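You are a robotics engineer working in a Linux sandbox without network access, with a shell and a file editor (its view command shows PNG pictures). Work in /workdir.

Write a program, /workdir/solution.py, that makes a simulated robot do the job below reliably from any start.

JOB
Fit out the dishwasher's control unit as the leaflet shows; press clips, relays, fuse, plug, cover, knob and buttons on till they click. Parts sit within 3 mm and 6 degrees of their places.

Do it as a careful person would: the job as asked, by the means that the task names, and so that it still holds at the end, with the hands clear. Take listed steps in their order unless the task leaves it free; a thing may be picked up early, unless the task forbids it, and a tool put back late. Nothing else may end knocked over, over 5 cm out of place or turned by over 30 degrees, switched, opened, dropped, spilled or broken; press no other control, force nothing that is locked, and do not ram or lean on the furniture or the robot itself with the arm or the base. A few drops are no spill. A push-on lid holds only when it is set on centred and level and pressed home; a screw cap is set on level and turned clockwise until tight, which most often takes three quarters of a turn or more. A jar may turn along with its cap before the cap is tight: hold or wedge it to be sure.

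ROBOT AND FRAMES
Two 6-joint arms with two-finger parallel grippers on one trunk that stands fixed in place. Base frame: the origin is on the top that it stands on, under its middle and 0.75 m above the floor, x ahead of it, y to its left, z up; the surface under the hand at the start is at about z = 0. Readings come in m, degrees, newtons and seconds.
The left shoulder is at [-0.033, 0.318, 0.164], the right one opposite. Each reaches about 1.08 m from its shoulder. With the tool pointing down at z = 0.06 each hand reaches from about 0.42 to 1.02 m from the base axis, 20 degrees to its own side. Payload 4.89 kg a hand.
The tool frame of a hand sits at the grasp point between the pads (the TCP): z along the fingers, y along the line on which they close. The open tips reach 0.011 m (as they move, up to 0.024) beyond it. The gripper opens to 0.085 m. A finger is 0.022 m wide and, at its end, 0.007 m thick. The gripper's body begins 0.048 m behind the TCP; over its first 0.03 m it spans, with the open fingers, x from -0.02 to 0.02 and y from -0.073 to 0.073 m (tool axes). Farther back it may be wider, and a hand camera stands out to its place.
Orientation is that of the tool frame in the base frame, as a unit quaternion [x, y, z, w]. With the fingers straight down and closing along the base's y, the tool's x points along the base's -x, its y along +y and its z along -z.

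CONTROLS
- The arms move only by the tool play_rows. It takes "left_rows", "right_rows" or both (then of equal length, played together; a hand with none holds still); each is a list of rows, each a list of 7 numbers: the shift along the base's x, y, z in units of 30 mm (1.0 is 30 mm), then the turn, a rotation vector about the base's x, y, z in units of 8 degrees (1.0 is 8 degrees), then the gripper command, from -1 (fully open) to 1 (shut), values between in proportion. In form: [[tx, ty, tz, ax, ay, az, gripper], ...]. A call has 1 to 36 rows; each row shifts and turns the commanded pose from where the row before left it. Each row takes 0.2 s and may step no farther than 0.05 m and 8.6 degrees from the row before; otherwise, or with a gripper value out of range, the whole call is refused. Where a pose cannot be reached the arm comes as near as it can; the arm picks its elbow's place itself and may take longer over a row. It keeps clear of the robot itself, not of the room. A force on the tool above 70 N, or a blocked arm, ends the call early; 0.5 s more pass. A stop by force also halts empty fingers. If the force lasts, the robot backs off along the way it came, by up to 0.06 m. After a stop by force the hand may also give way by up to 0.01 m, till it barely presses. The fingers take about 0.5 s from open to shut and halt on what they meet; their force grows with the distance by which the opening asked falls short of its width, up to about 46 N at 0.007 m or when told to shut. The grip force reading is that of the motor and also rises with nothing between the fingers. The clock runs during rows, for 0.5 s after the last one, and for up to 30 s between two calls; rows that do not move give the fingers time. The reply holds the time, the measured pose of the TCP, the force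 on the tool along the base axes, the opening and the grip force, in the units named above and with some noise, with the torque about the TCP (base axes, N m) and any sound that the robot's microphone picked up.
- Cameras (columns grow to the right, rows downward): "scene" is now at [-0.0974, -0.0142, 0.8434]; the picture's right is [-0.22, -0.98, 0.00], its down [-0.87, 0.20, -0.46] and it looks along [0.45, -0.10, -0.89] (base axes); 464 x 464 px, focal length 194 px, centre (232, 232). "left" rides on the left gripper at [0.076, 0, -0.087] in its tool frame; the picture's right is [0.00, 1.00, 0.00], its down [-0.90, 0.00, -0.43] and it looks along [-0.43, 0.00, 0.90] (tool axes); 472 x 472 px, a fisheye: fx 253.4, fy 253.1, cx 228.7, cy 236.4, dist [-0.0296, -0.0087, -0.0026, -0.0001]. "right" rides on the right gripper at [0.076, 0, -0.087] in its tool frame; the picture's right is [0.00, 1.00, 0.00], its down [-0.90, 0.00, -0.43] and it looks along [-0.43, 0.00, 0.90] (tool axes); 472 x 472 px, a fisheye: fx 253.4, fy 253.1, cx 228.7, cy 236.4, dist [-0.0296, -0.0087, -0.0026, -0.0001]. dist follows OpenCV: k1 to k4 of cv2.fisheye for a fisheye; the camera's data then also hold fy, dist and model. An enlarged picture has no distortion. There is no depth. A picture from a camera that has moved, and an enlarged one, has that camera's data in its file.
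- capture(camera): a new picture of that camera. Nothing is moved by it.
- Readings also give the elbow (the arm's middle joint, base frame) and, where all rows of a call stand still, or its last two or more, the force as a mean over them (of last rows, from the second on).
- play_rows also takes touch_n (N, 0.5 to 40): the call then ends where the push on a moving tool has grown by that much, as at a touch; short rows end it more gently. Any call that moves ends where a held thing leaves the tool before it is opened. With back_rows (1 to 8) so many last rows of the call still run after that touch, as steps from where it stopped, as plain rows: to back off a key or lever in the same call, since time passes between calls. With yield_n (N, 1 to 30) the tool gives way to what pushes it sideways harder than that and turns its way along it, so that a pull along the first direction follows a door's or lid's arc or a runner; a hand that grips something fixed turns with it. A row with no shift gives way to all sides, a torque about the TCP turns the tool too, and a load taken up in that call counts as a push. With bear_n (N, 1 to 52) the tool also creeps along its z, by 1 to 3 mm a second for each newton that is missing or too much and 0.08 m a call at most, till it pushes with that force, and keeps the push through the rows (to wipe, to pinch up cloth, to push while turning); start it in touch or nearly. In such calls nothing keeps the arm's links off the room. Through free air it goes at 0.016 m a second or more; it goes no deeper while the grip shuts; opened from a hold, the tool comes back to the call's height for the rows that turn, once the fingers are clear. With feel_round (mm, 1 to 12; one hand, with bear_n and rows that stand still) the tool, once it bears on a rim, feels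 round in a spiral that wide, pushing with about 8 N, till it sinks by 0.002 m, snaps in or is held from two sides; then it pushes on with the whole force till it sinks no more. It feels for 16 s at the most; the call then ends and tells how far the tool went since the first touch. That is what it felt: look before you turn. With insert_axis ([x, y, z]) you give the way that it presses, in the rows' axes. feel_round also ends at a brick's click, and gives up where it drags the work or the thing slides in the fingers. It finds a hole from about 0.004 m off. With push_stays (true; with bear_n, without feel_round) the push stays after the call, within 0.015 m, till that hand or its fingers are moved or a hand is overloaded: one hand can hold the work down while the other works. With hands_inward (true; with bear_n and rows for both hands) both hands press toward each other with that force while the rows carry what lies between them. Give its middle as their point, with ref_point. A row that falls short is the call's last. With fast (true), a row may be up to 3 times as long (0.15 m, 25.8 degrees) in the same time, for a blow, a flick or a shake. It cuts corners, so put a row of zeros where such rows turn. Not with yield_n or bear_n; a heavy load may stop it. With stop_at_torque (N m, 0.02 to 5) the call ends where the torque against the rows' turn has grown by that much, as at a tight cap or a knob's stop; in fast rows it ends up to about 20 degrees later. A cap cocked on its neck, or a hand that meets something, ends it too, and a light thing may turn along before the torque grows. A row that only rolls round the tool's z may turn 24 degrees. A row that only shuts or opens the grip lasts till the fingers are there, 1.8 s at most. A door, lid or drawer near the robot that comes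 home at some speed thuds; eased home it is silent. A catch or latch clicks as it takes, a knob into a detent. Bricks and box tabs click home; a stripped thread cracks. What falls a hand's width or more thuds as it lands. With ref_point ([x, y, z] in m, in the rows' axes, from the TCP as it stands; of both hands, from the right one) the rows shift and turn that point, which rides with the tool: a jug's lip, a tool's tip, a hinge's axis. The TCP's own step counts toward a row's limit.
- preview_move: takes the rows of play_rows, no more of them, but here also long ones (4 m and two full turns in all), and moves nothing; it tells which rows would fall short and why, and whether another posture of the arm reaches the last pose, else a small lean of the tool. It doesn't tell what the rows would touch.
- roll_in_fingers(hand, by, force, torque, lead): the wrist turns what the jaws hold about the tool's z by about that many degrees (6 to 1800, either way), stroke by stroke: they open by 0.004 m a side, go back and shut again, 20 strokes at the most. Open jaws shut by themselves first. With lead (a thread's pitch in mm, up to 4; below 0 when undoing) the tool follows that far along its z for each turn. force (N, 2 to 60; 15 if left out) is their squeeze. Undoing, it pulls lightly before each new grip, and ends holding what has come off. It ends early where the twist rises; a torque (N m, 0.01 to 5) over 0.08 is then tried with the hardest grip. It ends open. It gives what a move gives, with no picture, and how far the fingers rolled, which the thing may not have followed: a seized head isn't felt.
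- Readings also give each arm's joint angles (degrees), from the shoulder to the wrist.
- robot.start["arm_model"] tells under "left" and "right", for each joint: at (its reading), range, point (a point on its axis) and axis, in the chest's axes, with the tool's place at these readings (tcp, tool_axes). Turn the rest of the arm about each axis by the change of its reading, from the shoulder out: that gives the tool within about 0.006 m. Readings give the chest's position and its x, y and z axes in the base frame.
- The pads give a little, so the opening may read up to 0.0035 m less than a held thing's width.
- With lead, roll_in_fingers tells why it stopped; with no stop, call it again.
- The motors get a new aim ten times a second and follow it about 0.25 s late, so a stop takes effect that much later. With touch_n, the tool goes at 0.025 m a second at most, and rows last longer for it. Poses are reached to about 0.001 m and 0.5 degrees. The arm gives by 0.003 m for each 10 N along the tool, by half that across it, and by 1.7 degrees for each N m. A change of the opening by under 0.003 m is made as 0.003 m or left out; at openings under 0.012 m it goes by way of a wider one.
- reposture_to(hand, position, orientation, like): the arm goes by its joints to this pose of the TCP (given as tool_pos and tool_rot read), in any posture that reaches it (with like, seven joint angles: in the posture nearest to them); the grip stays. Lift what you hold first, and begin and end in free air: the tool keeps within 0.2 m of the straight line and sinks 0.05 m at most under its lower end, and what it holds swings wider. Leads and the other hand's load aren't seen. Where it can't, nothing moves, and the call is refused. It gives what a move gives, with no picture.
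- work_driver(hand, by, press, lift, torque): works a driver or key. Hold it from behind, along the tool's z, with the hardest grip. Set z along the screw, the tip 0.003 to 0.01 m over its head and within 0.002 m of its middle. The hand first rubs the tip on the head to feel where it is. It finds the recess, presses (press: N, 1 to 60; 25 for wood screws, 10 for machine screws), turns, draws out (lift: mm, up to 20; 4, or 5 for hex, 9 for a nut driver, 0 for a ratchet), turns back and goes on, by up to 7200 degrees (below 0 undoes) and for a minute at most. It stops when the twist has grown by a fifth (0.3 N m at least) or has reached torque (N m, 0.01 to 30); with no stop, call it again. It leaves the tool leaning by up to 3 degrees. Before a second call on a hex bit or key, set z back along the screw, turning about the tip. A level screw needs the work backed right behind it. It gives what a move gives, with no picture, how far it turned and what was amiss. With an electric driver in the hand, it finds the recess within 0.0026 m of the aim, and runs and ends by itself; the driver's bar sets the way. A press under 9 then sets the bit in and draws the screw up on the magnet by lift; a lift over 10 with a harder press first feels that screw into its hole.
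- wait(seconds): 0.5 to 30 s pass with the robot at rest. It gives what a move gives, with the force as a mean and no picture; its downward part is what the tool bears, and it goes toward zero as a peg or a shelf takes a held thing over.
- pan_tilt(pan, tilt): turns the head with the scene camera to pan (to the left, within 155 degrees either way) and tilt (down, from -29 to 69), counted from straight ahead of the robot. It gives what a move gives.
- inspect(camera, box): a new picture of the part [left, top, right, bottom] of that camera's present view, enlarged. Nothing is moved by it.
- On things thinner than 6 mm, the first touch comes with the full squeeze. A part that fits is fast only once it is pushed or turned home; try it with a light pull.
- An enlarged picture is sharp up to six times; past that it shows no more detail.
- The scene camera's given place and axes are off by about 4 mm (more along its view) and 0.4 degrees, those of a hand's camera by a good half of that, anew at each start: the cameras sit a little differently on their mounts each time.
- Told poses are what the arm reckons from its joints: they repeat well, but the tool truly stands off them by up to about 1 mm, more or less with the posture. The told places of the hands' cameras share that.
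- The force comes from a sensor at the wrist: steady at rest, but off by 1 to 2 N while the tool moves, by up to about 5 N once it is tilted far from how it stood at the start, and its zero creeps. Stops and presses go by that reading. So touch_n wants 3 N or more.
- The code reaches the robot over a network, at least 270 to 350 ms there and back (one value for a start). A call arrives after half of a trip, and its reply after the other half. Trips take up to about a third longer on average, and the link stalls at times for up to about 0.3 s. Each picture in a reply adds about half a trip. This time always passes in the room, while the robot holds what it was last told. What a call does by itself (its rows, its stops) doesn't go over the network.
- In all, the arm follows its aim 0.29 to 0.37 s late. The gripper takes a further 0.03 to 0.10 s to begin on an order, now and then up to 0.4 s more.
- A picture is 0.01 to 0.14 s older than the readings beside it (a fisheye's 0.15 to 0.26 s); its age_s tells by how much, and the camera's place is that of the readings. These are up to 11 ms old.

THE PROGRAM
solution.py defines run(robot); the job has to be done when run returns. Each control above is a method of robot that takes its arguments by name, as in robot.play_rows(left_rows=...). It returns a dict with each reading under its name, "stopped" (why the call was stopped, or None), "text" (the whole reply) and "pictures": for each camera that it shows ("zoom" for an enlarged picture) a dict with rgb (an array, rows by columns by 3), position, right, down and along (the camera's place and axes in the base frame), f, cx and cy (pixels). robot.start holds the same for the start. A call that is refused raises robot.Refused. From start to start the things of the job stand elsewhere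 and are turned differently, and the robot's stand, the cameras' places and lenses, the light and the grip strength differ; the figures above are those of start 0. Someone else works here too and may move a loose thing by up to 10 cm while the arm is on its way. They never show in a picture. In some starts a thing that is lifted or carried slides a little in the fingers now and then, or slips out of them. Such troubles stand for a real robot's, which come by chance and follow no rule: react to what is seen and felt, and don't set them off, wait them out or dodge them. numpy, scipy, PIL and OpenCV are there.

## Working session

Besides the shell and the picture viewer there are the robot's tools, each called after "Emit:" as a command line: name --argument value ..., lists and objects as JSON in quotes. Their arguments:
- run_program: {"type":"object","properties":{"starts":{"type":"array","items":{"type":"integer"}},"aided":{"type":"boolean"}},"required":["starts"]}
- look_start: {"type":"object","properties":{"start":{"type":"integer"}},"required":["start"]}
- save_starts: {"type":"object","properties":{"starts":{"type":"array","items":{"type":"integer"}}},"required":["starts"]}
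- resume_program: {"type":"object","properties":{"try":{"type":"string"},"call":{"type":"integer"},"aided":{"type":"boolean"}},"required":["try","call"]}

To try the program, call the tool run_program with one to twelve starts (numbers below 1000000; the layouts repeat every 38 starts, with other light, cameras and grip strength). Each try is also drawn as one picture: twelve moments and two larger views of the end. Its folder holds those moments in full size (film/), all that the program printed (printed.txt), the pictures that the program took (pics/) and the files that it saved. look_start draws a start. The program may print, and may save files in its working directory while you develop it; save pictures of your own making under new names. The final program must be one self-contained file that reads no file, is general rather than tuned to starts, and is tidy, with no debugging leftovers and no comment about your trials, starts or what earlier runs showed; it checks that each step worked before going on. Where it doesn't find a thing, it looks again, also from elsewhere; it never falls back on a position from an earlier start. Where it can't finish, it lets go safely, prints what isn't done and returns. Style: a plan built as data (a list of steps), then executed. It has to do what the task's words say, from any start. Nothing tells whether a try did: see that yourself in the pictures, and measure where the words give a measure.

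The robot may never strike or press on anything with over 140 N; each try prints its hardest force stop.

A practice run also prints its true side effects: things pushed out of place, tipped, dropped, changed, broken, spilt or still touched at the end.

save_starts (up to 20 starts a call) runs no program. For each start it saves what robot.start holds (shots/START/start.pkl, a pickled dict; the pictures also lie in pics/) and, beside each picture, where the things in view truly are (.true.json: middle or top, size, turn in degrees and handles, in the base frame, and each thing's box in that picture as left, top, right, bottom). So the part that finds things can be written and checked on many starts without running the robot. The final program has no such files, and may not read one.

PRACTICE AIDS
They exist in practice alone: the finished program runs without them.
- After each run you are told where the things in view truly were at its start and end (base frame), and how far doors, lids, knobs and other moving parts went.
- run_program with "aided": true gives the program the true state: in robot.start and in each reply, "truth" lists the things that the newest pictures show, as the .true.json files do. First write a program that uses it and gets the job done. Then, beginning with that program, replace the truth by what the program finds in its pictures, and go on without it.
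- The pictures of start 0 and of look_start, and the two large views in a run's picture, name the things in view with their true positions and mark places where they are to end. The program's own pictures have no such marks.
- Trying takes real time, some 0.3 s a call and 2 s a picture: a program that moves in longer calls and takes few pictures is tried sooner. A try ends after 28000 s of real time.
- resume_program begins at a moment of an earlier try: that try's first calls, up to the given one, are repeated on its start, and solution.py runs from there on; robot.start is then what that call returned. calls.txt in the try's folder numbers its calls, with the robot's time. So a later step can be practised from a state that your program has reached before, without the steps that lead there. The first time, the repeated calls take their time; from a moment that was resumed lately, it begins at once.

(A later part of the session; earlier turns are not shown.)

View /workdir/v/a.png

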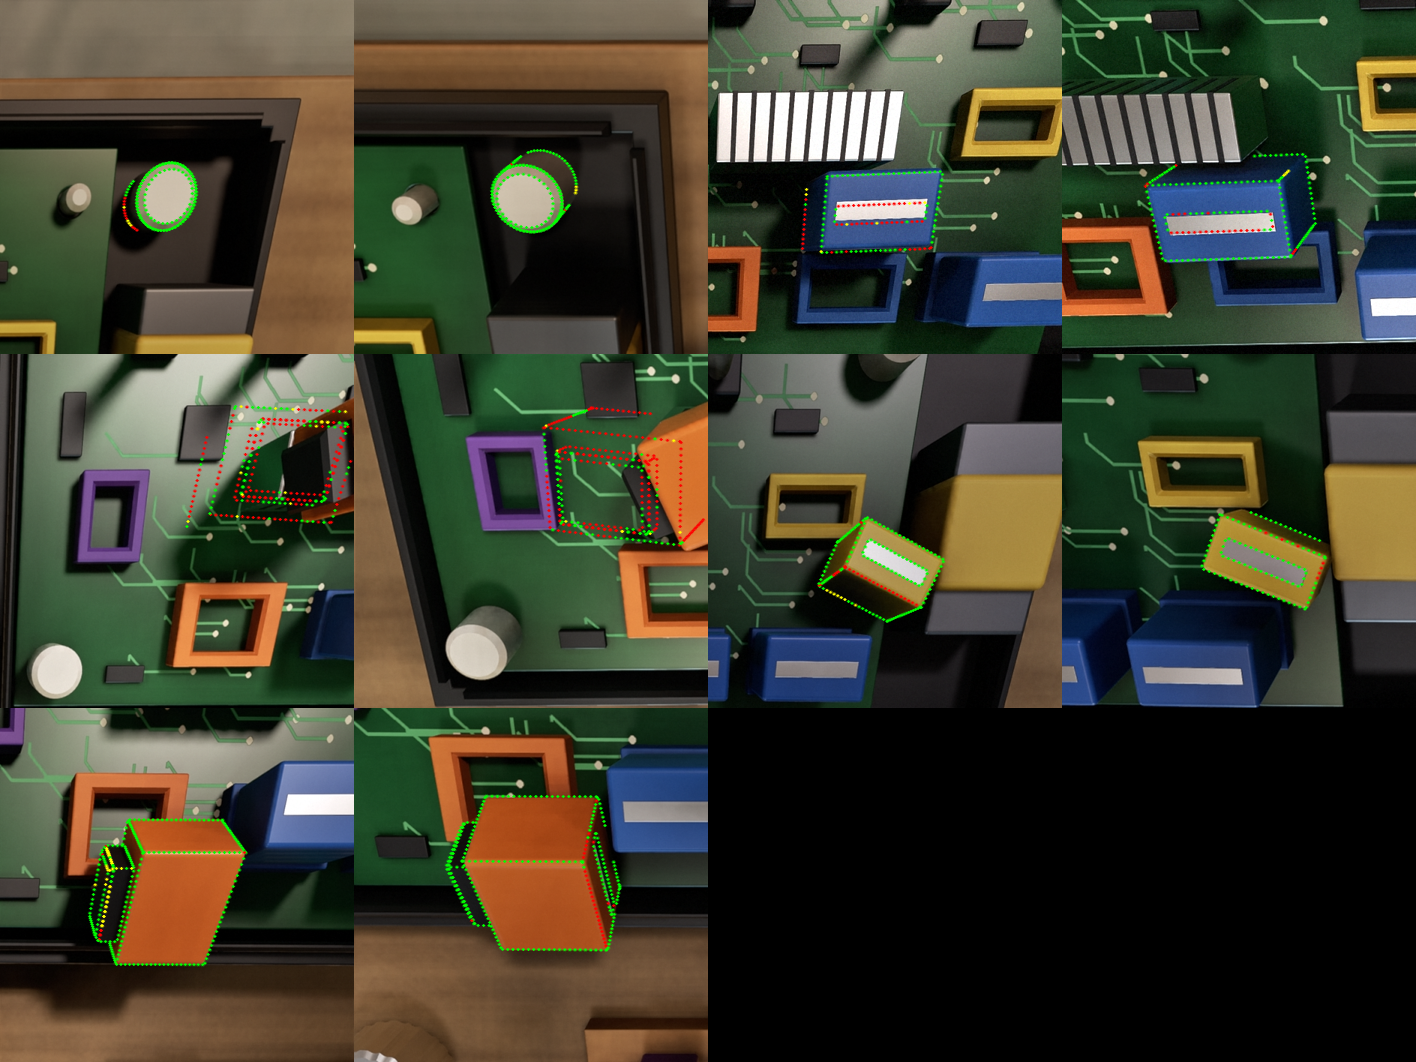

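```bash
cd /workdir && ls && wc -l src/*.py
```

```text
build.py
dev
mont.py
pics
runs
shots
solution.py
src
start0
truth.pkl
truth_all.py
v
   81 src/a_head.py
  215 src/b_solids.py
  115 src/c_shapes.py
  156 src/d_vision.py
  184 src/e_search.py
  123 src/f_arm.py
  121 src/g_scene.py
  147 src/h_hand.py
  224 src/i_finder.py
  228 src/j_planner.py
  309 src/k_job.py
 1903 total
```

```bash
cd /workdir && cat src/k_job.py
```

```text
# --------------------------------------------------------------------- job

def all_shapes():
    blue, clip = Block((28, 17, 28), (22, 10), 'blue'), Cap(15, 14, 'white')
    return {'board': board_shape(), 'leaflet': leaflet_shape(), 'housing': housing_shape(), 'card': card_shape(),
            'cover': cover_shape(), 'first clip': clip, 'second clip': clip,
            'first blue relay': blue, 'second blue relay': blue,
            'orange relay': Block((28, 21, 31), (18, 14), 'orange'), 'fuse': Block((24, 13, 25), (19, 7), 'yellow'),
            'plug': Block((16, 20, 24), (10, 14), 'purple'), 'knob': Cap(32, 20, 'grey'),
            'green button': Cap(18, 15, 'green'), 'red button': Cap(18, 15, 'red')}


class Step(NamedTuple):
    """An action of the Fitter brings a part to its seat on a base. It may be let go so far above the seat."""
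    action: str
    part: str
    base: str
    seat: np.ndarray
    loose: float = 0.0


def seat_at(x, y, z):
    return shift(x * MM, y * MM, z * MM)


PLAN = [
    Step('place', 'housing', 'board', HOUSING_ON_BOARD),
    Step('lay_in', 'card', 'housing', CARD_IN_HOUSING, 11.5 * MM),
    Step('click_on', 'first clip', 'card', seat_at(*PINS[0], 3.2), 7.5 * MM),
    Step('click_on', 'second clip', 'card', seat_at(*PINS[2], 3.2), 7.5 * MM),
    *[Step('click_on', name, 'card', seat_at(*socket[0], 3.6), 9 * MM) for name, socket in SOCKETS.items()],
    Step('click_on', 'cover', 'housing', COVER_ON_HOUSING, 9 * MM),
    *[Step('click_on', name, 'cover', seat_at(x + 17, y, 39), 7.5 * MM) for name, (x, y) in SHAFTS.items()],
]
ATTEMPTS = 8


class Fitter:
    """Carries out the steps; each action returns whether its step is done."""

    def __init__(self, robot):
        self.scene = Scene(all_shapes())
        self.hands = right, left = [Hand(robot, side, self.scene) for side in ('right', 'left')]
        right.partner, left.partner = left, right
        self.finder, self.planner = Finder(self.scene, self.hands), Planner(self.scene, self.hands)
        self.presses = Counter()

    def carry_out(self, step):
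        part = self.scene[step.part]
        for attempt in range(1, ATTEMPTS + 1):
            try:
                if getattr(self, step.action)(step):
                    return True
            except Trouble as trouble:
                print(f'{step.part}: {trouble}')
                self.recover()
                part.examined = False
            if attempt % 3 == 0 and part.shape.tumbles and part.carrier is None and not part.clicked:
                part.local = None  # it may have been mistaken, so it is searched for afresh
        return False

    def place(self, step):
        """Sets the housing level on the board, near its place, with room about it."""
        housing = self.scene[step.part]
        self.finder.locate(housing)
        place = self.seat(step)
        distance, angle = apart(housing.frame, place)
        if distance < 0.035 and angle < 4 and lean(housing.frame[:3, 2]) < 1.2:
            return True
        others = self.scene.standing(but=[housing, self.scene.board])

        def in_the_way(thing):
            return thing.shape.tumbles and thing.local is not None and room_for(housing.shape, place, [thing]) < 0.02

        for part in filter(in_the_way, others):
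            self.finder.locate(part)
            if in_the_way(part):
                self.stage(part)
        others = self.scene.standing(but=[housing, self.scene.board])
        targets = [place @ shift(x, y) for x in (0, 0.01, 0.02, -0.015) for y in (0, -0.012)]
        rooms = [room_for(housing.shape, target, others) for target in targets]
        move = self.planner.direct(housing, [(target, 100 * max(0, 0.03 - room) + 20 * apart(target, place)[0])
                                             for target, room in zip(targets, rooms) if room > 5 * MM])
        if move is None:
            raise Trouble('no hand can move the housing')
        self.pick(move)
        self.put_down(move)
        return False

    def lay_in(self, step):
        """Lays a part in its seat."""
        self.look_at(step)
        if not self.sits(step):
            self.insert(step)
        return self.check(step)

    def click_on(self, step):
        """Sets a part on its seat and presses it home. If that was in vain before, it is set on anew."""
        part = self.scene[step.part]
        self.look_at(step)
        if not self.sits(step, step.loose) or self.presses[part] % 2 and not (part.clicked or self.sits(step)):
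            self.insert(step)
        if not (part.clicked and self.sits(step)):
            self.press_on(step)
        return (part.clicked or self.presses[part] > 2) and self.check(step)

    def top_of_unit(self):
        """The large part of the unit that lies open to view."""
        housing = self.scene['housing']
        return next(self.scene[name] for name in ('cover', 'card', 'housing') if self.scene[name].root is housing)

    def look_at(self, step):
        part = self.scene[step.part]
        while not (self.top_of_unit().examined and part.examined):
            self.finder.locate(self.top_of_unit())
            self.finder.locate(part)

    def seat(self, step):
        return self.scene[step.base].frame @ step.seat

    def sits(self, step, proud=0.0):
        """Whether a part was last seen or felt at its seat, or at most so much above it.

        Once it has clicked, more is put down to the errors of seeing.
        """
        part = self.scene[step.part]
        offset = inv(self.seat(step)) @ part.frame
        above, slack = shift(z=np.clip(offset[2, 3], 0, proud)), 1.7 if part.clicked else 1.0
        if part.shape.tumbles:
            return part.shape.alike(offset, above, 2.7 * MM * slack, 5 * slack + proud / (2 * MM))
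        return (abs(offset[2, 3] - above[2, 3]) < 2.7 * MM * slack and lean(offset[:3, 2]) < slack + proud / (3 * MM)
                and part.shape.alike(offset, above, 0.008, 4))

    def check(self, step):
        """Looks whether a part sits; from then on it belongs to the unit."""
        part, top = self.scene[step.part], self.top_of_unit()
        self.finder.locate(part)
        if not self.sits(step):
            top.examined = part.examined = False
            return False
        seen = part.frame
        part.carrier, part.local = self.scene[step.base], step.seat
        if not part.shape.tumbles:
            part.seen_at(seen)
        return True

    def stage(self, part):
        """Sets a small part down on a free spot, upright if it can."""
        self.finder.locate(part)
        self.look_around(part)
        move = self.planner.staging(part)
        if move is None:
            raise Trouble(f'no hand can take the {part.name}')
        self.pick(move)
        self.put_down(move)

    def look_around(self, part):
        """Looks closely at the loose small parts next to a part."""
        for other in self.scene.standing(but=[part]):
            near = other.shape.tumbles and np.linalg.norm(other.middle - part.middle) < 0.055
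            if near and other.carrier is None and not other.examined and not self.finder.examine(other):
                other.local = None

    def targets(self, step):
        """The poses in which a part may come to its seat, with costs: rather as it was laid out than turned."""
        part, seat = self.scene[step.part], self.seat(step)
        laid_out = heading((inv(self.scene.board.frame) @ part.frame)[:3, 0])
        if not part.shape.tumbles:
            return [(seat, 0)]
        if not part.shape.is_round:
            return [(seat @ turn('z', 180 * round(laid_out / 180) + angle), angle / 60) for angle in (0, 180)]
        return [(seat @ turn('z', laid_out + angle) @ shift(z=short * MM), short / 9 + (angle != 0) + abs(angle) / 400)
                for angle in range(-150, 181, 30) for short in (0, 4.5)]

    def fetch(self, step):
        """Takes a part, after setting it upright if need be, so that it can go to its seat."""
        part = self.scene[step.part]
        for _ in range(6):
            self.look_at(step)
            self.look_around(part)
            move = self.planner.direct(part, self.targets(step))
            if move is not None:
                self.pick(move)
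                return move
            if not part.shape.tumbles:
                break
            self.stage(part)
        raise Trouble(f'no hand can bring the {part.name} to its seat')

    def pick(self, move):
        hand, thing = move.hand, move.thing
        hand.opening = move.opening
        hand.travel(shift(z=HOVER) @ thing.frame @ move.grip.pose)
        self.finder.confirm(thing, hand.view(*self.in_sight(hand, thing)))
        thing.examined = False
        if hand.lower(thing.frame @ move.grip.pose) > 2.5 * MM:
            raise Trouble(f'the fingers met something on their way to the {thing.name}')
        hand.take(thing, move.grip)

    @staticmethod
    def in_sight(hand, thing):
        """The ball about as much of a thing as the camera sees from close by."""
        if thing.shape.tumbles:
            return thing.middle, thing.shape.radius + 0.015
        point = thing.middle + hand.tool[:3, 0] * 0.05
        return point, 0.5 * np.linalg.norm(point - apply(hand.tool, CAMERA_ON_TOOL[:3, 3]))

    def bring_over(self, hand, target):
        """Carries the load over a target, sees whether it has slid in the fingers and allows for that."""
        load = hand.load
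        hand.travel(shift(z=HOVER) @ target @ inv(load.local))
        self.finder.follow_load(hand, hand.view(*self.in_sight(hand, load), of_load=True))

    def put_down(self, move):
        hand = move.hand
        self.bring_over(hand, move.target)
        if hand.lower(move.target @ inv(move.thing.local), beyond=4 * MM, force=4 + hand.weight) > 8 * MM:
            self.recover()
            self.finder.survey(OUTLOOKS[0])
            raise Trouble('something is in the way')
        hand.let_go(move.grip.width + 14 * MM)

    def insert(self, step):
        """Fetches a part and sets it into its seat, as far as it goes with a light push."""
        move = self.fetch(step)
        hand, part, top = move.hand, move.thing, self.top_of_unit()
        turned = pose(rot=(inv(self.seat(step)) @ move.target)[:3, :3])
        self.bring_over(hand, move.target)
        if part.shape.tumbles:
            self.finder.confirm(top, hand.view(move.target[:3, 3], 0.06))
        goal, hand.clicked = self.seat(step) @ turned @ inv(part.local), False
        if 2.5 * MM < hand.lower(goal, beyond=5 * MM, force=5 + hand.weight) < step.loose + 6 * MM:
            hand.bear(9)
        top.examined = False
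        if not (hand.clicked or -3.5 * MM < hand.tool[2, 3] - goal[2, 3] < step.loose):
            raise Trouble(f'the {part.name} does not find its way into its seat')
        if part.shape.tumbles:
            hand.press()
        part.clicked = hand.clicked
        hand.let_go(move.grip.width + RELEASE)
        if part.clicked and part.shape.tumbles:
            self.look_down(hand, part)

    def press_on(self, step):
        """Presses a part with the tips of the shut fingers, if it stands right; feels and sees where it ends."""
        part, top = self.scene[step.part], self.top_of_unit()
        if not part.shape.tumbles:
            self.finder.locate(part)
        hand, poke = self.planner.poke(part)
        hand.opening = 0.0
        hand.travel(shift(z=HOVER) @ part.frame @ poke)
        if part.shape.tumbles:
            self.finder.confirm(part, hand.view(*self.in_sight(hand, part)))
        part.examined = top.examined = False
        if not self.sits(step, step.loose):
            raise Trouble(f'the {part.name} does not stand right on its seat')
        tool, hand.clicked = pose((part.frame @ poke)[:3, 3], hand.tool[:3, :3]), False
        if not -4 * MM < hand.lower(tool, beyond=5 * MM) < 7 * MM:
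            raise Trouble(f'the fingers did not meet the {part.name} where it was seen')
        self.presses[part] += 1
        hand.press()
        part.clicked = part.clicked or hand.clicked
        part.seen_at(shift(z=hand.tool[2, 3] - tool[2, 3]) @ part.frame)
        hand.rise()
        if part.shape.tumbles:
            self.look_down(hand, part)

    def look_down(self, hand, part):
        """Sees the unit, and the small part just pressed, from where the hand has risen to."""
        view = hand.view(part.middle, 0.06)
        for thing in (self.top_of_unit(), part):
            self.finder.confirm(thing, view)
            thing.examined = True

    def recover(self):
        """Lifts the hands clear, and puts what they hold back where it was taken."""
        for hand in self.hands:
            if hand.room_on_way(hand.tool) < 0.01:
                hand.play(straight(hand.tool, shift(z=HOVER) @ hand.tool, 0.01))
            if hand.load is not None:
                try:
                    hand.travel(shift(z=HOVER) @ hand.taken_at)
                    hand.lower(hand.taken_at, beyond=3 * MM, force=4 + hand.weight)
                    hand.let_go(hand.width + 8 * MM)
                except Trouble as trouble:
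                    print(trouble)

    def withdraw(self):
        """Takes both hands clear of the work."""
        for hand in self.hands:
            try:
                hand.make_way()
            except Trouble as trouble:
                print(trouble)


def run(robot):
    fitter, remaining = Fitter(robot), list(PLAN)
    try:
        fitter.finder.begin()
        while remaining and fitter.carry_out(remaining[0]):
            remaining.pop(0)
    except (Trouble, robot.Refused) as trouble:
        print(trouble)
        fitter.recover()
    fitter.withdraw()
    print('not done: ' + ', '.join(step.part for step in remaining) if remaining else 'the control unit is fitted out')
```

```bash
cd /workdir && cat src/i_finder.py src/j_planner.py
```

```text
# ----------------------------------------------------------------- finding

OUTLOOKS = [  # where the hands stand to look over the table: at first, and when they look again
    {'right': [(0.38, -0.42), (0.38, -0.20)], 'left': [(0.38, 0.25), (0.38, 0.03)]},
    {'right': [(0.48, -0.53), (0.48, -0.31), (0.48, -0.09)], 'left': [(0.48, 0.35), (0.48, 0.13)]},
    {'right': [(0.32, -0.55), (0.32, -0.30), (0.32, -0.09)], 'left': [(0.32, 0.37), (0.32, 0.13)]},
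]
FURNITURE = {  # ranges of x, y and heading for what stands flat on the table
    'board': ((0.2, 0.44), (-0.3, 0.15), (-110, -69, 2.5)),
    'leaflet': ((0.48, 0.8), (-0.4, 0.2), (-114, -65, 3)),
}
ANYWHERE = ((0.06, 0.6), (-0.66, 0.5), (0, 360, 10))
SIGHTS = np.array([[0.014, 0.055, 0.172], [-0.051, -0.055, 0.172], [-0.051, 0.055, 0.172], [0.014, -0.055, 0.172]])


def aimed(rot, sight, point):
    """The tool's pose with this turn, from whose camera a point lies along a sight in the tool's axes."""
    return pose(point - rot[:3, :3] @ (CAMERA_ON_TOOL[:3, 3] + sight), rot[:3, :3])


class Finder:
    """Finds the things with the hands' cameras, and keeps the scene up to date."""

    def __init__(self, scene, hands):
        self.scene, self.hands, self.alarms = scene, hands, Counter()

    def past_others(self, views, thing):
        others = hull_of(self.scene.standing(but=[thing]))
        return [view.past(others) for view in views]

    def begin(self):
        """Looks over the table, and learns on the way how each camera sits and sees."""
        views = self.overview(OUTLOOKS[0])
        for hand in self.hands:
            hand.camera.balance([view for view in views if view.camera is hand.camera])
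        self.find_large(views)
        for hand in sorted(self.hands, key=lambda hand: hand.reluctance(self.scene.board.middle), reverse=True):
            self.calibrate(hand)
        self.find_large(views)
        self.find_small(views)

    def survey(self, outlooks):
        views = self.overview(outlooks)
        self.find_large(views)
        self.find_small(views)

    def overview(self, outlooks):
        views = []
        for hand in self.hands:
            for x, y in outlooks[hand.side]:
                try:
                    hand.travel(shift(x, y, 0.32) @ DOWN)
                except NoWay:
                    continue
                views += [hand.view(np.array([x + ahead, y, 0]), 0.15) for ahead in (-0.18, 0.02)]
        return views

    def find_large(self, views):
        """Finds the large things that lie open to view."""
        large = [thing for thing in self.scene.things.values() if not thing.shape.tumbles and not thing.held]
        covered = [thing.carrier for thing in large] + [self.scene['card']] * (self.scene['cover'].carrier is not None)
        found = []
        for thing in (thing for thing in reversed(large) if thing not in covered):
            shape, flat = thing.shape, thing.name in FURNITURE
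            xs, ys, headings = FURNITURE.get(thing.name, ANYWHERE)
            height = 0.0 if flat else 9 * MM if thing.carrier is None else thing.frame[2, 3]
            middles = lattice(xs, ys, 0.012)[0] + Z * (height + shape.middle[2])
            frames = spread(shape, [turn('z', angle) for angle in np.arange(*headings)], middles)
            frames = search(shape, frames, views, (8, 5, 3), rise=0.0 if flat else 0.6, keep=10)
            screen = hull_of(found)
            fits = [refine(shape, frame, [view.past(screen) for view in views], (5, 4, 3, 2), (0, 0, flat, flat, flat, 0))
                    for frame in [*frames[:2], *([thing.frame] if thing.local is not None else [])]]
            frame, agree = max(fits, key=lambda fit: fit[1])
            if agree > 0.3:
                thing.seen_at(frame)
                thing.examined = False
                found.append(thing)

    def find_small(self, views):
        """Gives each loose small part its likeliest place, and other guesses to try."""
        loose = [thing for thing in self.scene.things.values() if thing.shape.tumbles and thing.carrier is None]
        others = self.scene.standing(but=loose)
        ground = lattice(*ANYWHERE[:2], 4 * MM)[0]
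        ground[:, 2] = hull_of(others).heights(ground)
        for shape in dict.fromkeys(thing.shape for thing in loose):
            twins = [thing for thing in loose if thing.shape is shape]
            guesses = self.spots(shape, ground[ground[:, 2] < 0.065], views, others)
            for thing, frame in itertools.zip_longest(twins, guesses[:len(twins)]):
                thing.local, thing.guesses, thing.examined = frame, guesses[len(twins):len(twins) + 2], False

    def spots(self, shape, ground, views, others):
        """Poses, well apart, at which the views show something like the shape; the best first."""
        masks = [apply(thing.frame, np.vstack([solid.lower, solid.upper]))
                 for thing in others if thing is not self.scene.board for solid in thing.shape.solids
                 if not solid.flat and (solid.colour not in ('black', 'green') or solid.colour == shape.colour)]
        middles, coloured = ground + Z * shape.size.min() / 2, np.zeros(len(ground))
        for view in views:
            evidence, local = Evidence(view, 3, masks), apply(inv(view.pose), middles)
            cells = evidence.cells(*(local[:, :2] / np.maximum(local[:, 2:], 0.01)).T)
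            coloured = np.maximum(coloured, evidence.maps[..., list(COLOURS).index(shape.colour)][cells])
        middles = middles[coloured > 0.35]
        if not len(middles):
            return []
        turns = resting_turns(shape, 45) if len(middles) < 5000 else [np.eye(4)]
        frames, found = search(shape, spread(shape, turns, middles), views, (3, 2), masks, keep=32), []
        for frame in frames:
            if all(np.linalg.norm(apply(frame, shape.middle) - apply(f, shape.middle)) > shape.radius for f in found):
                found.append(frame)
        return found

    def calibrate(self, hand):
        """Fits the camera's mount to views of the nearer of card and cover from several slants."""
        known = [self.scene[name] for name in ('card', 'cover') if self.scene[name].local is not None]
        thing, views = min(known, key=lambda thing: np.linalg.norm(thing.middle - hand.foot)), []
        slants = [turn('x', 25), turn('x', -25), turn('y', 22), turn('y', -15), turn('z', 70), turn('z', -70)]
        for slant, aside in zip(slants, itertools.cycle((0.04, -0.04))):
            for distance in (0.21, 0.27):
                try:
                    hand.travel(aimed(slant @ DOWN, np.array([-0.06, aside, distance]), thing.middle))
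                except NoWay:
                    continue
                views.append(hand.view(thing.middle, thing.shape.radius * 0.9))
                break
        views, mount = self.past_others(views, thing), hand.camera.mount_error
        frame, agree = refine(thing.shape, thing.frame, views, (6, 5, 4, 3, 2, 1.5, 1, 0.8, 0.6), calibrate=True)
        if agree > 0.4:
            thing.seen_at(frame)
        else:
            hand.camera.mount_error = mount

    def views_of(self, thing):
        """Close views of a thing, one after the other, each from a new side."""
        point, seen = thing.middle, []
        radius, scale = (0.036, 1.0) if thing.shape.tumbles else (thing.shape.radius * 0.88, 1.5)
        screen = hull_of(self.scene.standing(but=[thing]) if thing.shape.tumbles else [])
        for hand in sorted(self.hands, key=lambda hand: hand.reluctance(point)):
            for farther, angle, sight in itertools.product((1, 1.4), (0, 45, -45, 90, -90, 135, -135), SIGHTS):
                tool = aimed(turn('z', angle) @ DOWN, sight * scale * farther, point)
                eye = (tool @ CAMERA_ON_TOOL)[:3, 3]
                if (any(unit(eye - point) @ other > np.cos(np.radians(30)) for other in seen)
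                        or screen.hides(point[None] + Z * radius / 3, eye)[0] or hand.room_on_way(tool) < 0.015):
                    continue
                try:
                    hand.travel(tool)
                except NoWay:
                    continue
                seen.append(unit(eye - point))
                yield hand.view(point, radius)

    def examine(self, thing):
        """Looks at a thing closely; returns whether it is there, and its pose is then exact."""
        more, shape = self.views_of(thing), thing.shape
        views = self.past_others(list(itertools.islice(more, 2)), thing)
        if len(views) < 2:
            return False
        if shape.tumbles:
            frame, quality, lead = identify(shape, thing.frame, views)
            while 0.35 < quality and (quality < 0.6 or lead < 0.1) and len(views) < 4 and (view := next(more, None)):
                views += self.past_others([view], thing)
                frame, quality, lead = identify(shape, thing.frame, views)
        else:
            frame, quality = refine(shape, thing.frame, views, (6, 4, 3, 2, 1.2, 0.8, 0.6))
        if shape.tumbles or frame[2, 3] < 0.015:
            frame = at_rest(shape, frame, views, hull_of([self.scene.board]))
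        sunk = shape.tumbles and room_for(shape, frame, [self.scene.board, self.scene.table]) < -4 * MM
        thing.examined = quality > 0.5 and not sunk
        if not thing.examined:
            return False
        if shape.is_round:  # it shows no heading, so it is given the board's
            frame = frame @ turn('z', heading(self.scene.board.frame[:3, 0] @ frame[:3, :3]))
        thing.seen_at(frame)
        thing.guesses = []
        for twin in self.scene.standing(but=[thing]):
            if twin.shape is shape and twin.carrier is None and np.linalg.norm(twin.middle - thing.middle) < 0.012:
                twin.local = None
        return True

    def locate(self, thing):
        """Makes sure where a thing is: looks for it again, and from elsewhere, if it is not where it was."""
        for outlooks in OUTLOOKS + [None]:
            if thing.local is not None and (thing.examined or self.examine(thing)):
                return
            while thing.guesses:
                thing.local = thing.guesses.pop(0)
                if self.examine(thing):
                    return
            if thing.shape.tumbles:
                thing.local = None
            if outlooks:
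                self.survey(outlooks)
        raise Trouble(f'the {thing.name} is nowhere to be seen')

    @staticmethod
    def follow_load(hand, view):
        """Corrects the pose of what a hand holds, if a view shows that it has slid in the fingers."""
        load, axes, small = hand.load, hand.tool[:3, :3], hand.load.shape.tumbles
        frame, agree = refine(load.shape, load.frame, [view], (1.6, 1.2, 0.8, 0.6), (0.02, 0.03, 0.01, 1, 1, 1), axes)
        fits = [(frame, agree + 0.07 * small)]
        for drop, angle in itertools.product((0, 3, 6), (0, -12, 12) if small else (0, -3, 3)):
            start = shift(z=-drop * MM) @ hand.tool @ turn('y', angle) @ load.local
            fits.append(refine(load.shape, start, [view], (2, 1.6, 1.2, 0.8, 0.6) if small else (4, 3, 2, 1.2, 0.8, 0.6),
                               (0.02, 0.03, 0.01, 0.03, 0, 0.03), axes))
        frame, agree = max(fits, key=lambda fit: fit[1])
        if agree > 0.45 and not load.shape.alike(frame, load.frame, 1.2 * MM, 2 if small else 0.7):
            load.seen_at(frame)

    def confirm(self, thing, view):
        """Corrects a thing's pose by one more view, if that shows enough of it; raises Trouble if it has been moved.

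        A single view is not believed a third time in a row against what close looks have shown.
        """
        views, firm = self.past_others([view], thing), 0.1 if thing.shape.tumbles else 0.01
        match = match_edges(thing.shape, thing.frame, view, MM)
        if match is None or len(match[0]) < 40:
            return
        frame, agree = refine(thing.shape, thing.frame, views, (3, 2, 1.2, 0.8, 0.6), (0, 0, firm, firm, firm, 0))
        self.alarms[thing] = 0 if agree > 0.45 else self.alarms[thing] + 1
        if agree > 0.45:
            thing.seen_at(frame)
        elif self.alarms[thing] % 3:
            thing.examined = False
            raise Trouble(f'the {thing.name} is not where it was')


# ---------------------------------------------------------------- planning

RELEASE = 5 * MM  # how far the fingers open to leave a fitted part
FINGER_HALF_WIDTH = 0.011
HANDLES = {  # where the finger tips go on a large part, and its width there along y, in mm
    'housing': [((x, y, 10), 6) for x in (0, -20, 20) for y in (62, -62)],
    'card': [((-6, -5, 11), 14)],
    'cover': [((0, 5, 40), 28)],
}


class Grip:
    """How a hand holds a thing: the tool's pose in the thing's frame."""

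    def __init__(self, tips, closing, back, width, cost):
        self.tips = pose(tips, np.array([np.cross(back, closing), closing, -back]).T)
        self.pose = self.tips @ shift(z=-tip_reach(width))
        self.width, self.cost = width, cost


class Move(NamedTuple):
    """A hand takes a thing with a grip, opened so far beforehand, and brings it to the target."""
    hand: Hand
    thing: Thing
    grip: Grip
    opening: float
    target: np.ndarray


def top_grips(thing):
    """The grips from straight above a thing that stands upright."""
    shape = thing.shape
    if not shape.tumbles:
        return [Grip(np.array(tips) * MM, Y * side, Z, width * MM, abs(tips[0]) / 100)
                for tips, width in HANDLES[thing.name] for side in (1, -1)]
    if shape.is_round:
        depths, closings = (11, 8), [(turn('z', angle)[:3, 1], 0) for angle in range(0, 360, 30)]
    else:
        depths, closings = (14, 9), [(Y, 0), (-Y, 0), (X, 0.2), (-X, 0.2)]
    return [Grip(Z * (shape.size[2] - depth * MM) + np.cross(Z, closing) * aside * MM, closing, Z,
                 np.ptp(shape.corners @ closing), cost + (depths[0] - depth + abs(aside)) / 10)
            for depth in depths for closing, cost in closings for aside in (0, 5, -5)]


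def slanted_grip(shape, closing, back, ups, lifted, aside, cost):
    """A grip as deep as the table allows in two stances of a small part; None if that holds too little."""
    reach, across = shape.corners @ closing, np.cross(back, closing)
    width, tips = np.ptp(reach), shape.core.mean(0) - back * 5 * MM + across * aside
    tips = tips + closing * (reach.min() + width / 2 - tips @ closing)
    for up, spare in list(zip(ups, (2 * MM + lifted, 2 * MM))) * 2:
        lowest = tips @ up - FINGER_HALF_WIDTH * abs(across @ up) - (width / 2 + 0.012) * abs(closing @ up)
        tips = tips + up * max(0.0, (shape.corners @ up).min() + spare - lowest)
    core = (shape.end_core if abs(closing[2]) > 0.1 else shape.core) - tips
    held = np.mean((np.abs(core @ across) < FINGER_HALF_WIDTH) & (core @ back > 0.5 * MM))
    return Grip(tips, closing, back, width, cost + 2 * max(0.0, 0.6 - held)) if held > 0.25 else None


def stances(shape, up, upright):
    """Triples of a closing direction, a direction that is to point up when the part is let go, and a cost.

    A cap may be let go before it is tipped all the way, and settles by itself.
    A part that lies hemmed in may be taken any way round, just to get it out.
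    """
    if not shape.is_round:
        closings = [X, Y]
    elif abs(up[2]) < 0.9:
        closings = [unit(np.cross(up, Z))]
    else:
        closings = [turn('z', angle)[:3, 0] for angle in range(0, 180, 30)]
    for closing in (closing for closing in closings if abs(closing @ up) < 0.65):
        for new_up in [Z] if upright else [np.cross(Z, closing), np.cross(closing, Z)]:
            yield closing, new_up, 0.0
            if shape.is_round and abs(new_up @ up) < 0.5:
                yield closing, unit(new_up + 0.4 * up), 0.3
    if not upright and abs(up[2]) < 0.65:
        side = face_up(shape, up * [1, 1, 0])
        for angle in range(0, 180, 15):
            yield Rotation.from_rotvec(side * angle, degrees=True).apply(Z), side, 1.0 + (angle % 90 != 0)


def tipping_grips(shape, frame, upright):
    """Pairs of a grip and the direction in the part that is up as it is set down, upright or on its side."""
    up, found = frame[2, :3], []
    for (closing, new_up, cost), slant in itertools.product(stances(shape, up, upright), range(-70, 71, 5)):
        back = Rotation.from_rotvec(closing * slant, degrees=True).apply(new_up)
        first = lean(frame[:3, :3] @ back)
        needless = first + abs(slant) > np.degrees(np.arccos(np.clip(up @ new_up, -1, 1))) + 25
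        if first < 46 and (abs(slant) >= 45 or slant % 15 == 0):
            cost += (first / 45) ** 2 + (slant / 70) ** 4 + needless
            grips = [slanted_grip(shape, closing * side, back, (up, new_up), lifted * MM, aside * MM,
                                  cost + 0.06 * (lifted + abs(aside)))
                     for side in (1, -1) for lifted in (0, 3, 6, 9)
                     for aside in ((0,) if needless else (0, 5, -5, 7.5, -7.5))]
            found += [(grip, new_up) for grip in grips if grip]
    return sorted(found, key=lambda pair: pair[0].cost)


def set_down(shape, up, spot, angle):
    """The pose of a part that rests on a spot with a direction of its own pointing up."""
    rot = turn('z', angle)[:3, :3] @ Rotation.align_vectors([Z], [up])[0].as_matrix()
    return pose(spot - (rot @ shape.middle) * [1, 1, 0] - Z * (shape.corners @ up).min(), rot)


def count_near(marks, hand, tool, distance, angle):
    """How many of the marks, pairs of a hand and a pose, are near this one."""
    return sum(other is hand and np.linalg.norm(mark[:3, 3] - tool[:3, 3]) < distance and apart(mark, tool)[1] < angle
               for other, mark in marks)


class Planner:
    """Chooses hands, grips and places for which there is room. It would rather not try the same thing twice."""

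    def __init__(self, scene, hands):
        self.scene, self.hands = scene, hands
        self.tried, self.refused = [], []

    def tries(self, hand, tool):
        return count_near(self.tried, hand, tool, 4 * MM, 6)

    def chosen(self, move):
        self.tried += [(move.hand, frame @ move.grip.pose) for frame in (move.thing.frame, move.target)]
        return move

    def ease(self, hand, thing, tool, opening, wary=False):
        """The room for a hand that comes down to a pose; it may come much closer to the board and the table."""
        floor = [self.scene.board, self.scene.table]
        others = [other for other in self.scene.obstacles(floor, wary) if other.root is not thing and other not in floor]
        least = 4 * room_for(hand_shape(opening), tool, floor)
        for height in (0, 0.012, 0.03, HOVER):
            if least > 0:
                least = min(least, hand.room(shift(z=height) @ tool, opening, others, margin=6))
        return least

    def opening(self, hand, thing, frame, grip, need):
        """How wide the hand can open to take a thing with so much room to spare; None if not enough."""
        for extra in (14 * MM, 7 * MM):
            if self.ease(hand, thing, frame @ grip.pose, grip.width + extra) > need:
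                return grip.width + extra
        return None

    def is_refused(self, hand, tool):
        return count_near(self.refused, hand, tool, 0.02, 12) > 0

    def can_do(self, hand, *tools):
        """Whether the robot itself says that the hand gets down to these poses, one after the other."""
        if any(self.is_refused(hand, tool) for tool in tools):
            return False
        way = []
        hand.make_way()
        for low in tools:
            high = shift(z=0.1) @ low
            across = hand.sweep(way[-1] if way else hand.tool, high)
            way += (across or [])[::-3][::-1] + [low, high]
            if across is None or not hand.reaches(way):
                self.refused.append((hand, low))
                return False
        return True

    def direct(self, thing, targets):
        """A move that brings an upright thing to one of the targets, pairs of a pose and a cost; or None."""
        if lean(thing.frame[:3, 2]) > 35:
            return None
        self.refused, eases = [], {}
        holds = [(3 * hand.reluctance(thing.middle) + grip.cost + self.tries(hand, thing.frame @ grip.pose), hand, grip)
                 for hand in self.hands for grip in top_grips(thing)]
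        options = sorted(itertools.product(holds, targets), key=lambda option: option[0][0] + option[1][1])
        opening = functools.cache(lambda hand, grip, need: self.opening(hand, thing, thing.frame, grip, need))
        for need, ((_, hand, grip), (target, _)) in itertools.product((2.5 * MM, 1.0 * MM), options):
            if opening(hand, grip, need) is None:
                continue
            tool = target @ grip.pose
            key = (hand, np.rint(np.append(tool, grip.width) / MM).astype(int).tobytes())
            if key not in eases:
                eases[key] = self.ease(hand, thing, tool, grip.width + RELEASE)
            if eases[key] > need and self.can_do(hand, thing.frame @ grip.pose, tool):
                return self.chosen(Move(hand, thing, grip, opening(hand, grip, need), target))
        return None

    def poke(self, thing):
        """A hand, and the pose in a thing's frame at which its shut fingers touch the middle of its top."""
        self.refused = []
        top = shift(*apply(thing.frame, Z * thing.shape.corners[:, 2].max())) @ turn('z', heading(thing.frame[:3, 0]))
        top = top @ DOWN @ shift(z=-tip_reach(0))
        for hand in sorted(self.hands, key=lambda hand: hand.reluctance(thing.middle)):
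            tools = sorted((top @ turn('z', angle) for angle in range(0, 360, 30)), key=lambda t: apart(t, hand.tool)[1])
            for need, tool in itertools.product((3.5 * MM, MM), tools):
                if self.ease(hand, thing, tool, 0) > need and self.can_do(hand, tool):
                    return hand, inv(thing.frame) @ tool
        raise Trouble(f'no hand can press on the {thing.name}')

    def staging(self, thing):
        """A move that sets a small part down on a free spot: upright, or else so that it can be tipped next."""
        self.refused, spots = [], self.scene.free_spots(but=[thing])
        hands = sorted(self.hands, key=lambda hand: hand.reluctance(thing.middle))
        for upright in (True, False):
            grips = [(grip, up) for grip, up in tipping_grips(thing.shape, thing.frame, upright)
                     if self.clears_table(thing, grip, up)]
            for need, hand in itertools.product((4 * MM, 1.5 * MM), hands):
                for grip, up in sorted(grips, key=lambda pair: pair[0].cost + self.tries(hand, thing.frame @ pair[0].pose)):
                    opening = self.opening(hand, thing, thing.frame, grip, need)
                    if opening is None or not self.can_do(hand, thing.frame @ grip.pose):
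                        continue
                    for target in itertools.islice(self.places(hand, thing, grip, up, spots), 4):
                        if self.can_do(hand, thing.frame @ grip.pose, target @ grip.pose):
                            return self.chosen(Move(hand, thing, grip, opening, target))
        return None

    def clears_table(self, thing, grip, up):
        tool = set_down(thing.shape, up, Z * 0, 0) @ grip.pose
        return room_for(hand_shape(grip.width), tool, [self.scene.table]) > 1.5 * MM

    def places(self, hand, thing, grip, up, spots):
        """The poses on free spots at which the hand can set a part down, the nearest and least turned first."""
        targets = [(0.02 * rank + np.linalg.norm(spot - thing.middle) / 2, set_down(thing.shape, up, spot, angle))
                   for rank, spot in enumerate(spots) for angle in range(0, 360, 30)]
        for _, target in sorted(targets, key=lambda pair: pair[0] + apart(thing.frame, pair[1])[1] / 1000
                                + self.tries(hand, pair[1] @ grip.pose)):
            tool = target @ grip.pose
            if self.is_refused(hand, tool) or self.ease(hand, thing, tool, grip.width + 14 * MM, wary=True) < 5 * MM:
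                continue
            if up[2] > 0.9 or self.can_be_tipped(hand, thing, target):
                yield target

    def can_be_tipped(self, hand, thing, frame):
        grips = (grip for grip, up in tipping_grips(thing.shape, frame, True) if self.clears_table(thing, grip, up))
        return any(self.opening(hand, thing, frame, grip, 5 * MM) for grip in itertools.islice(grips, 12))
```

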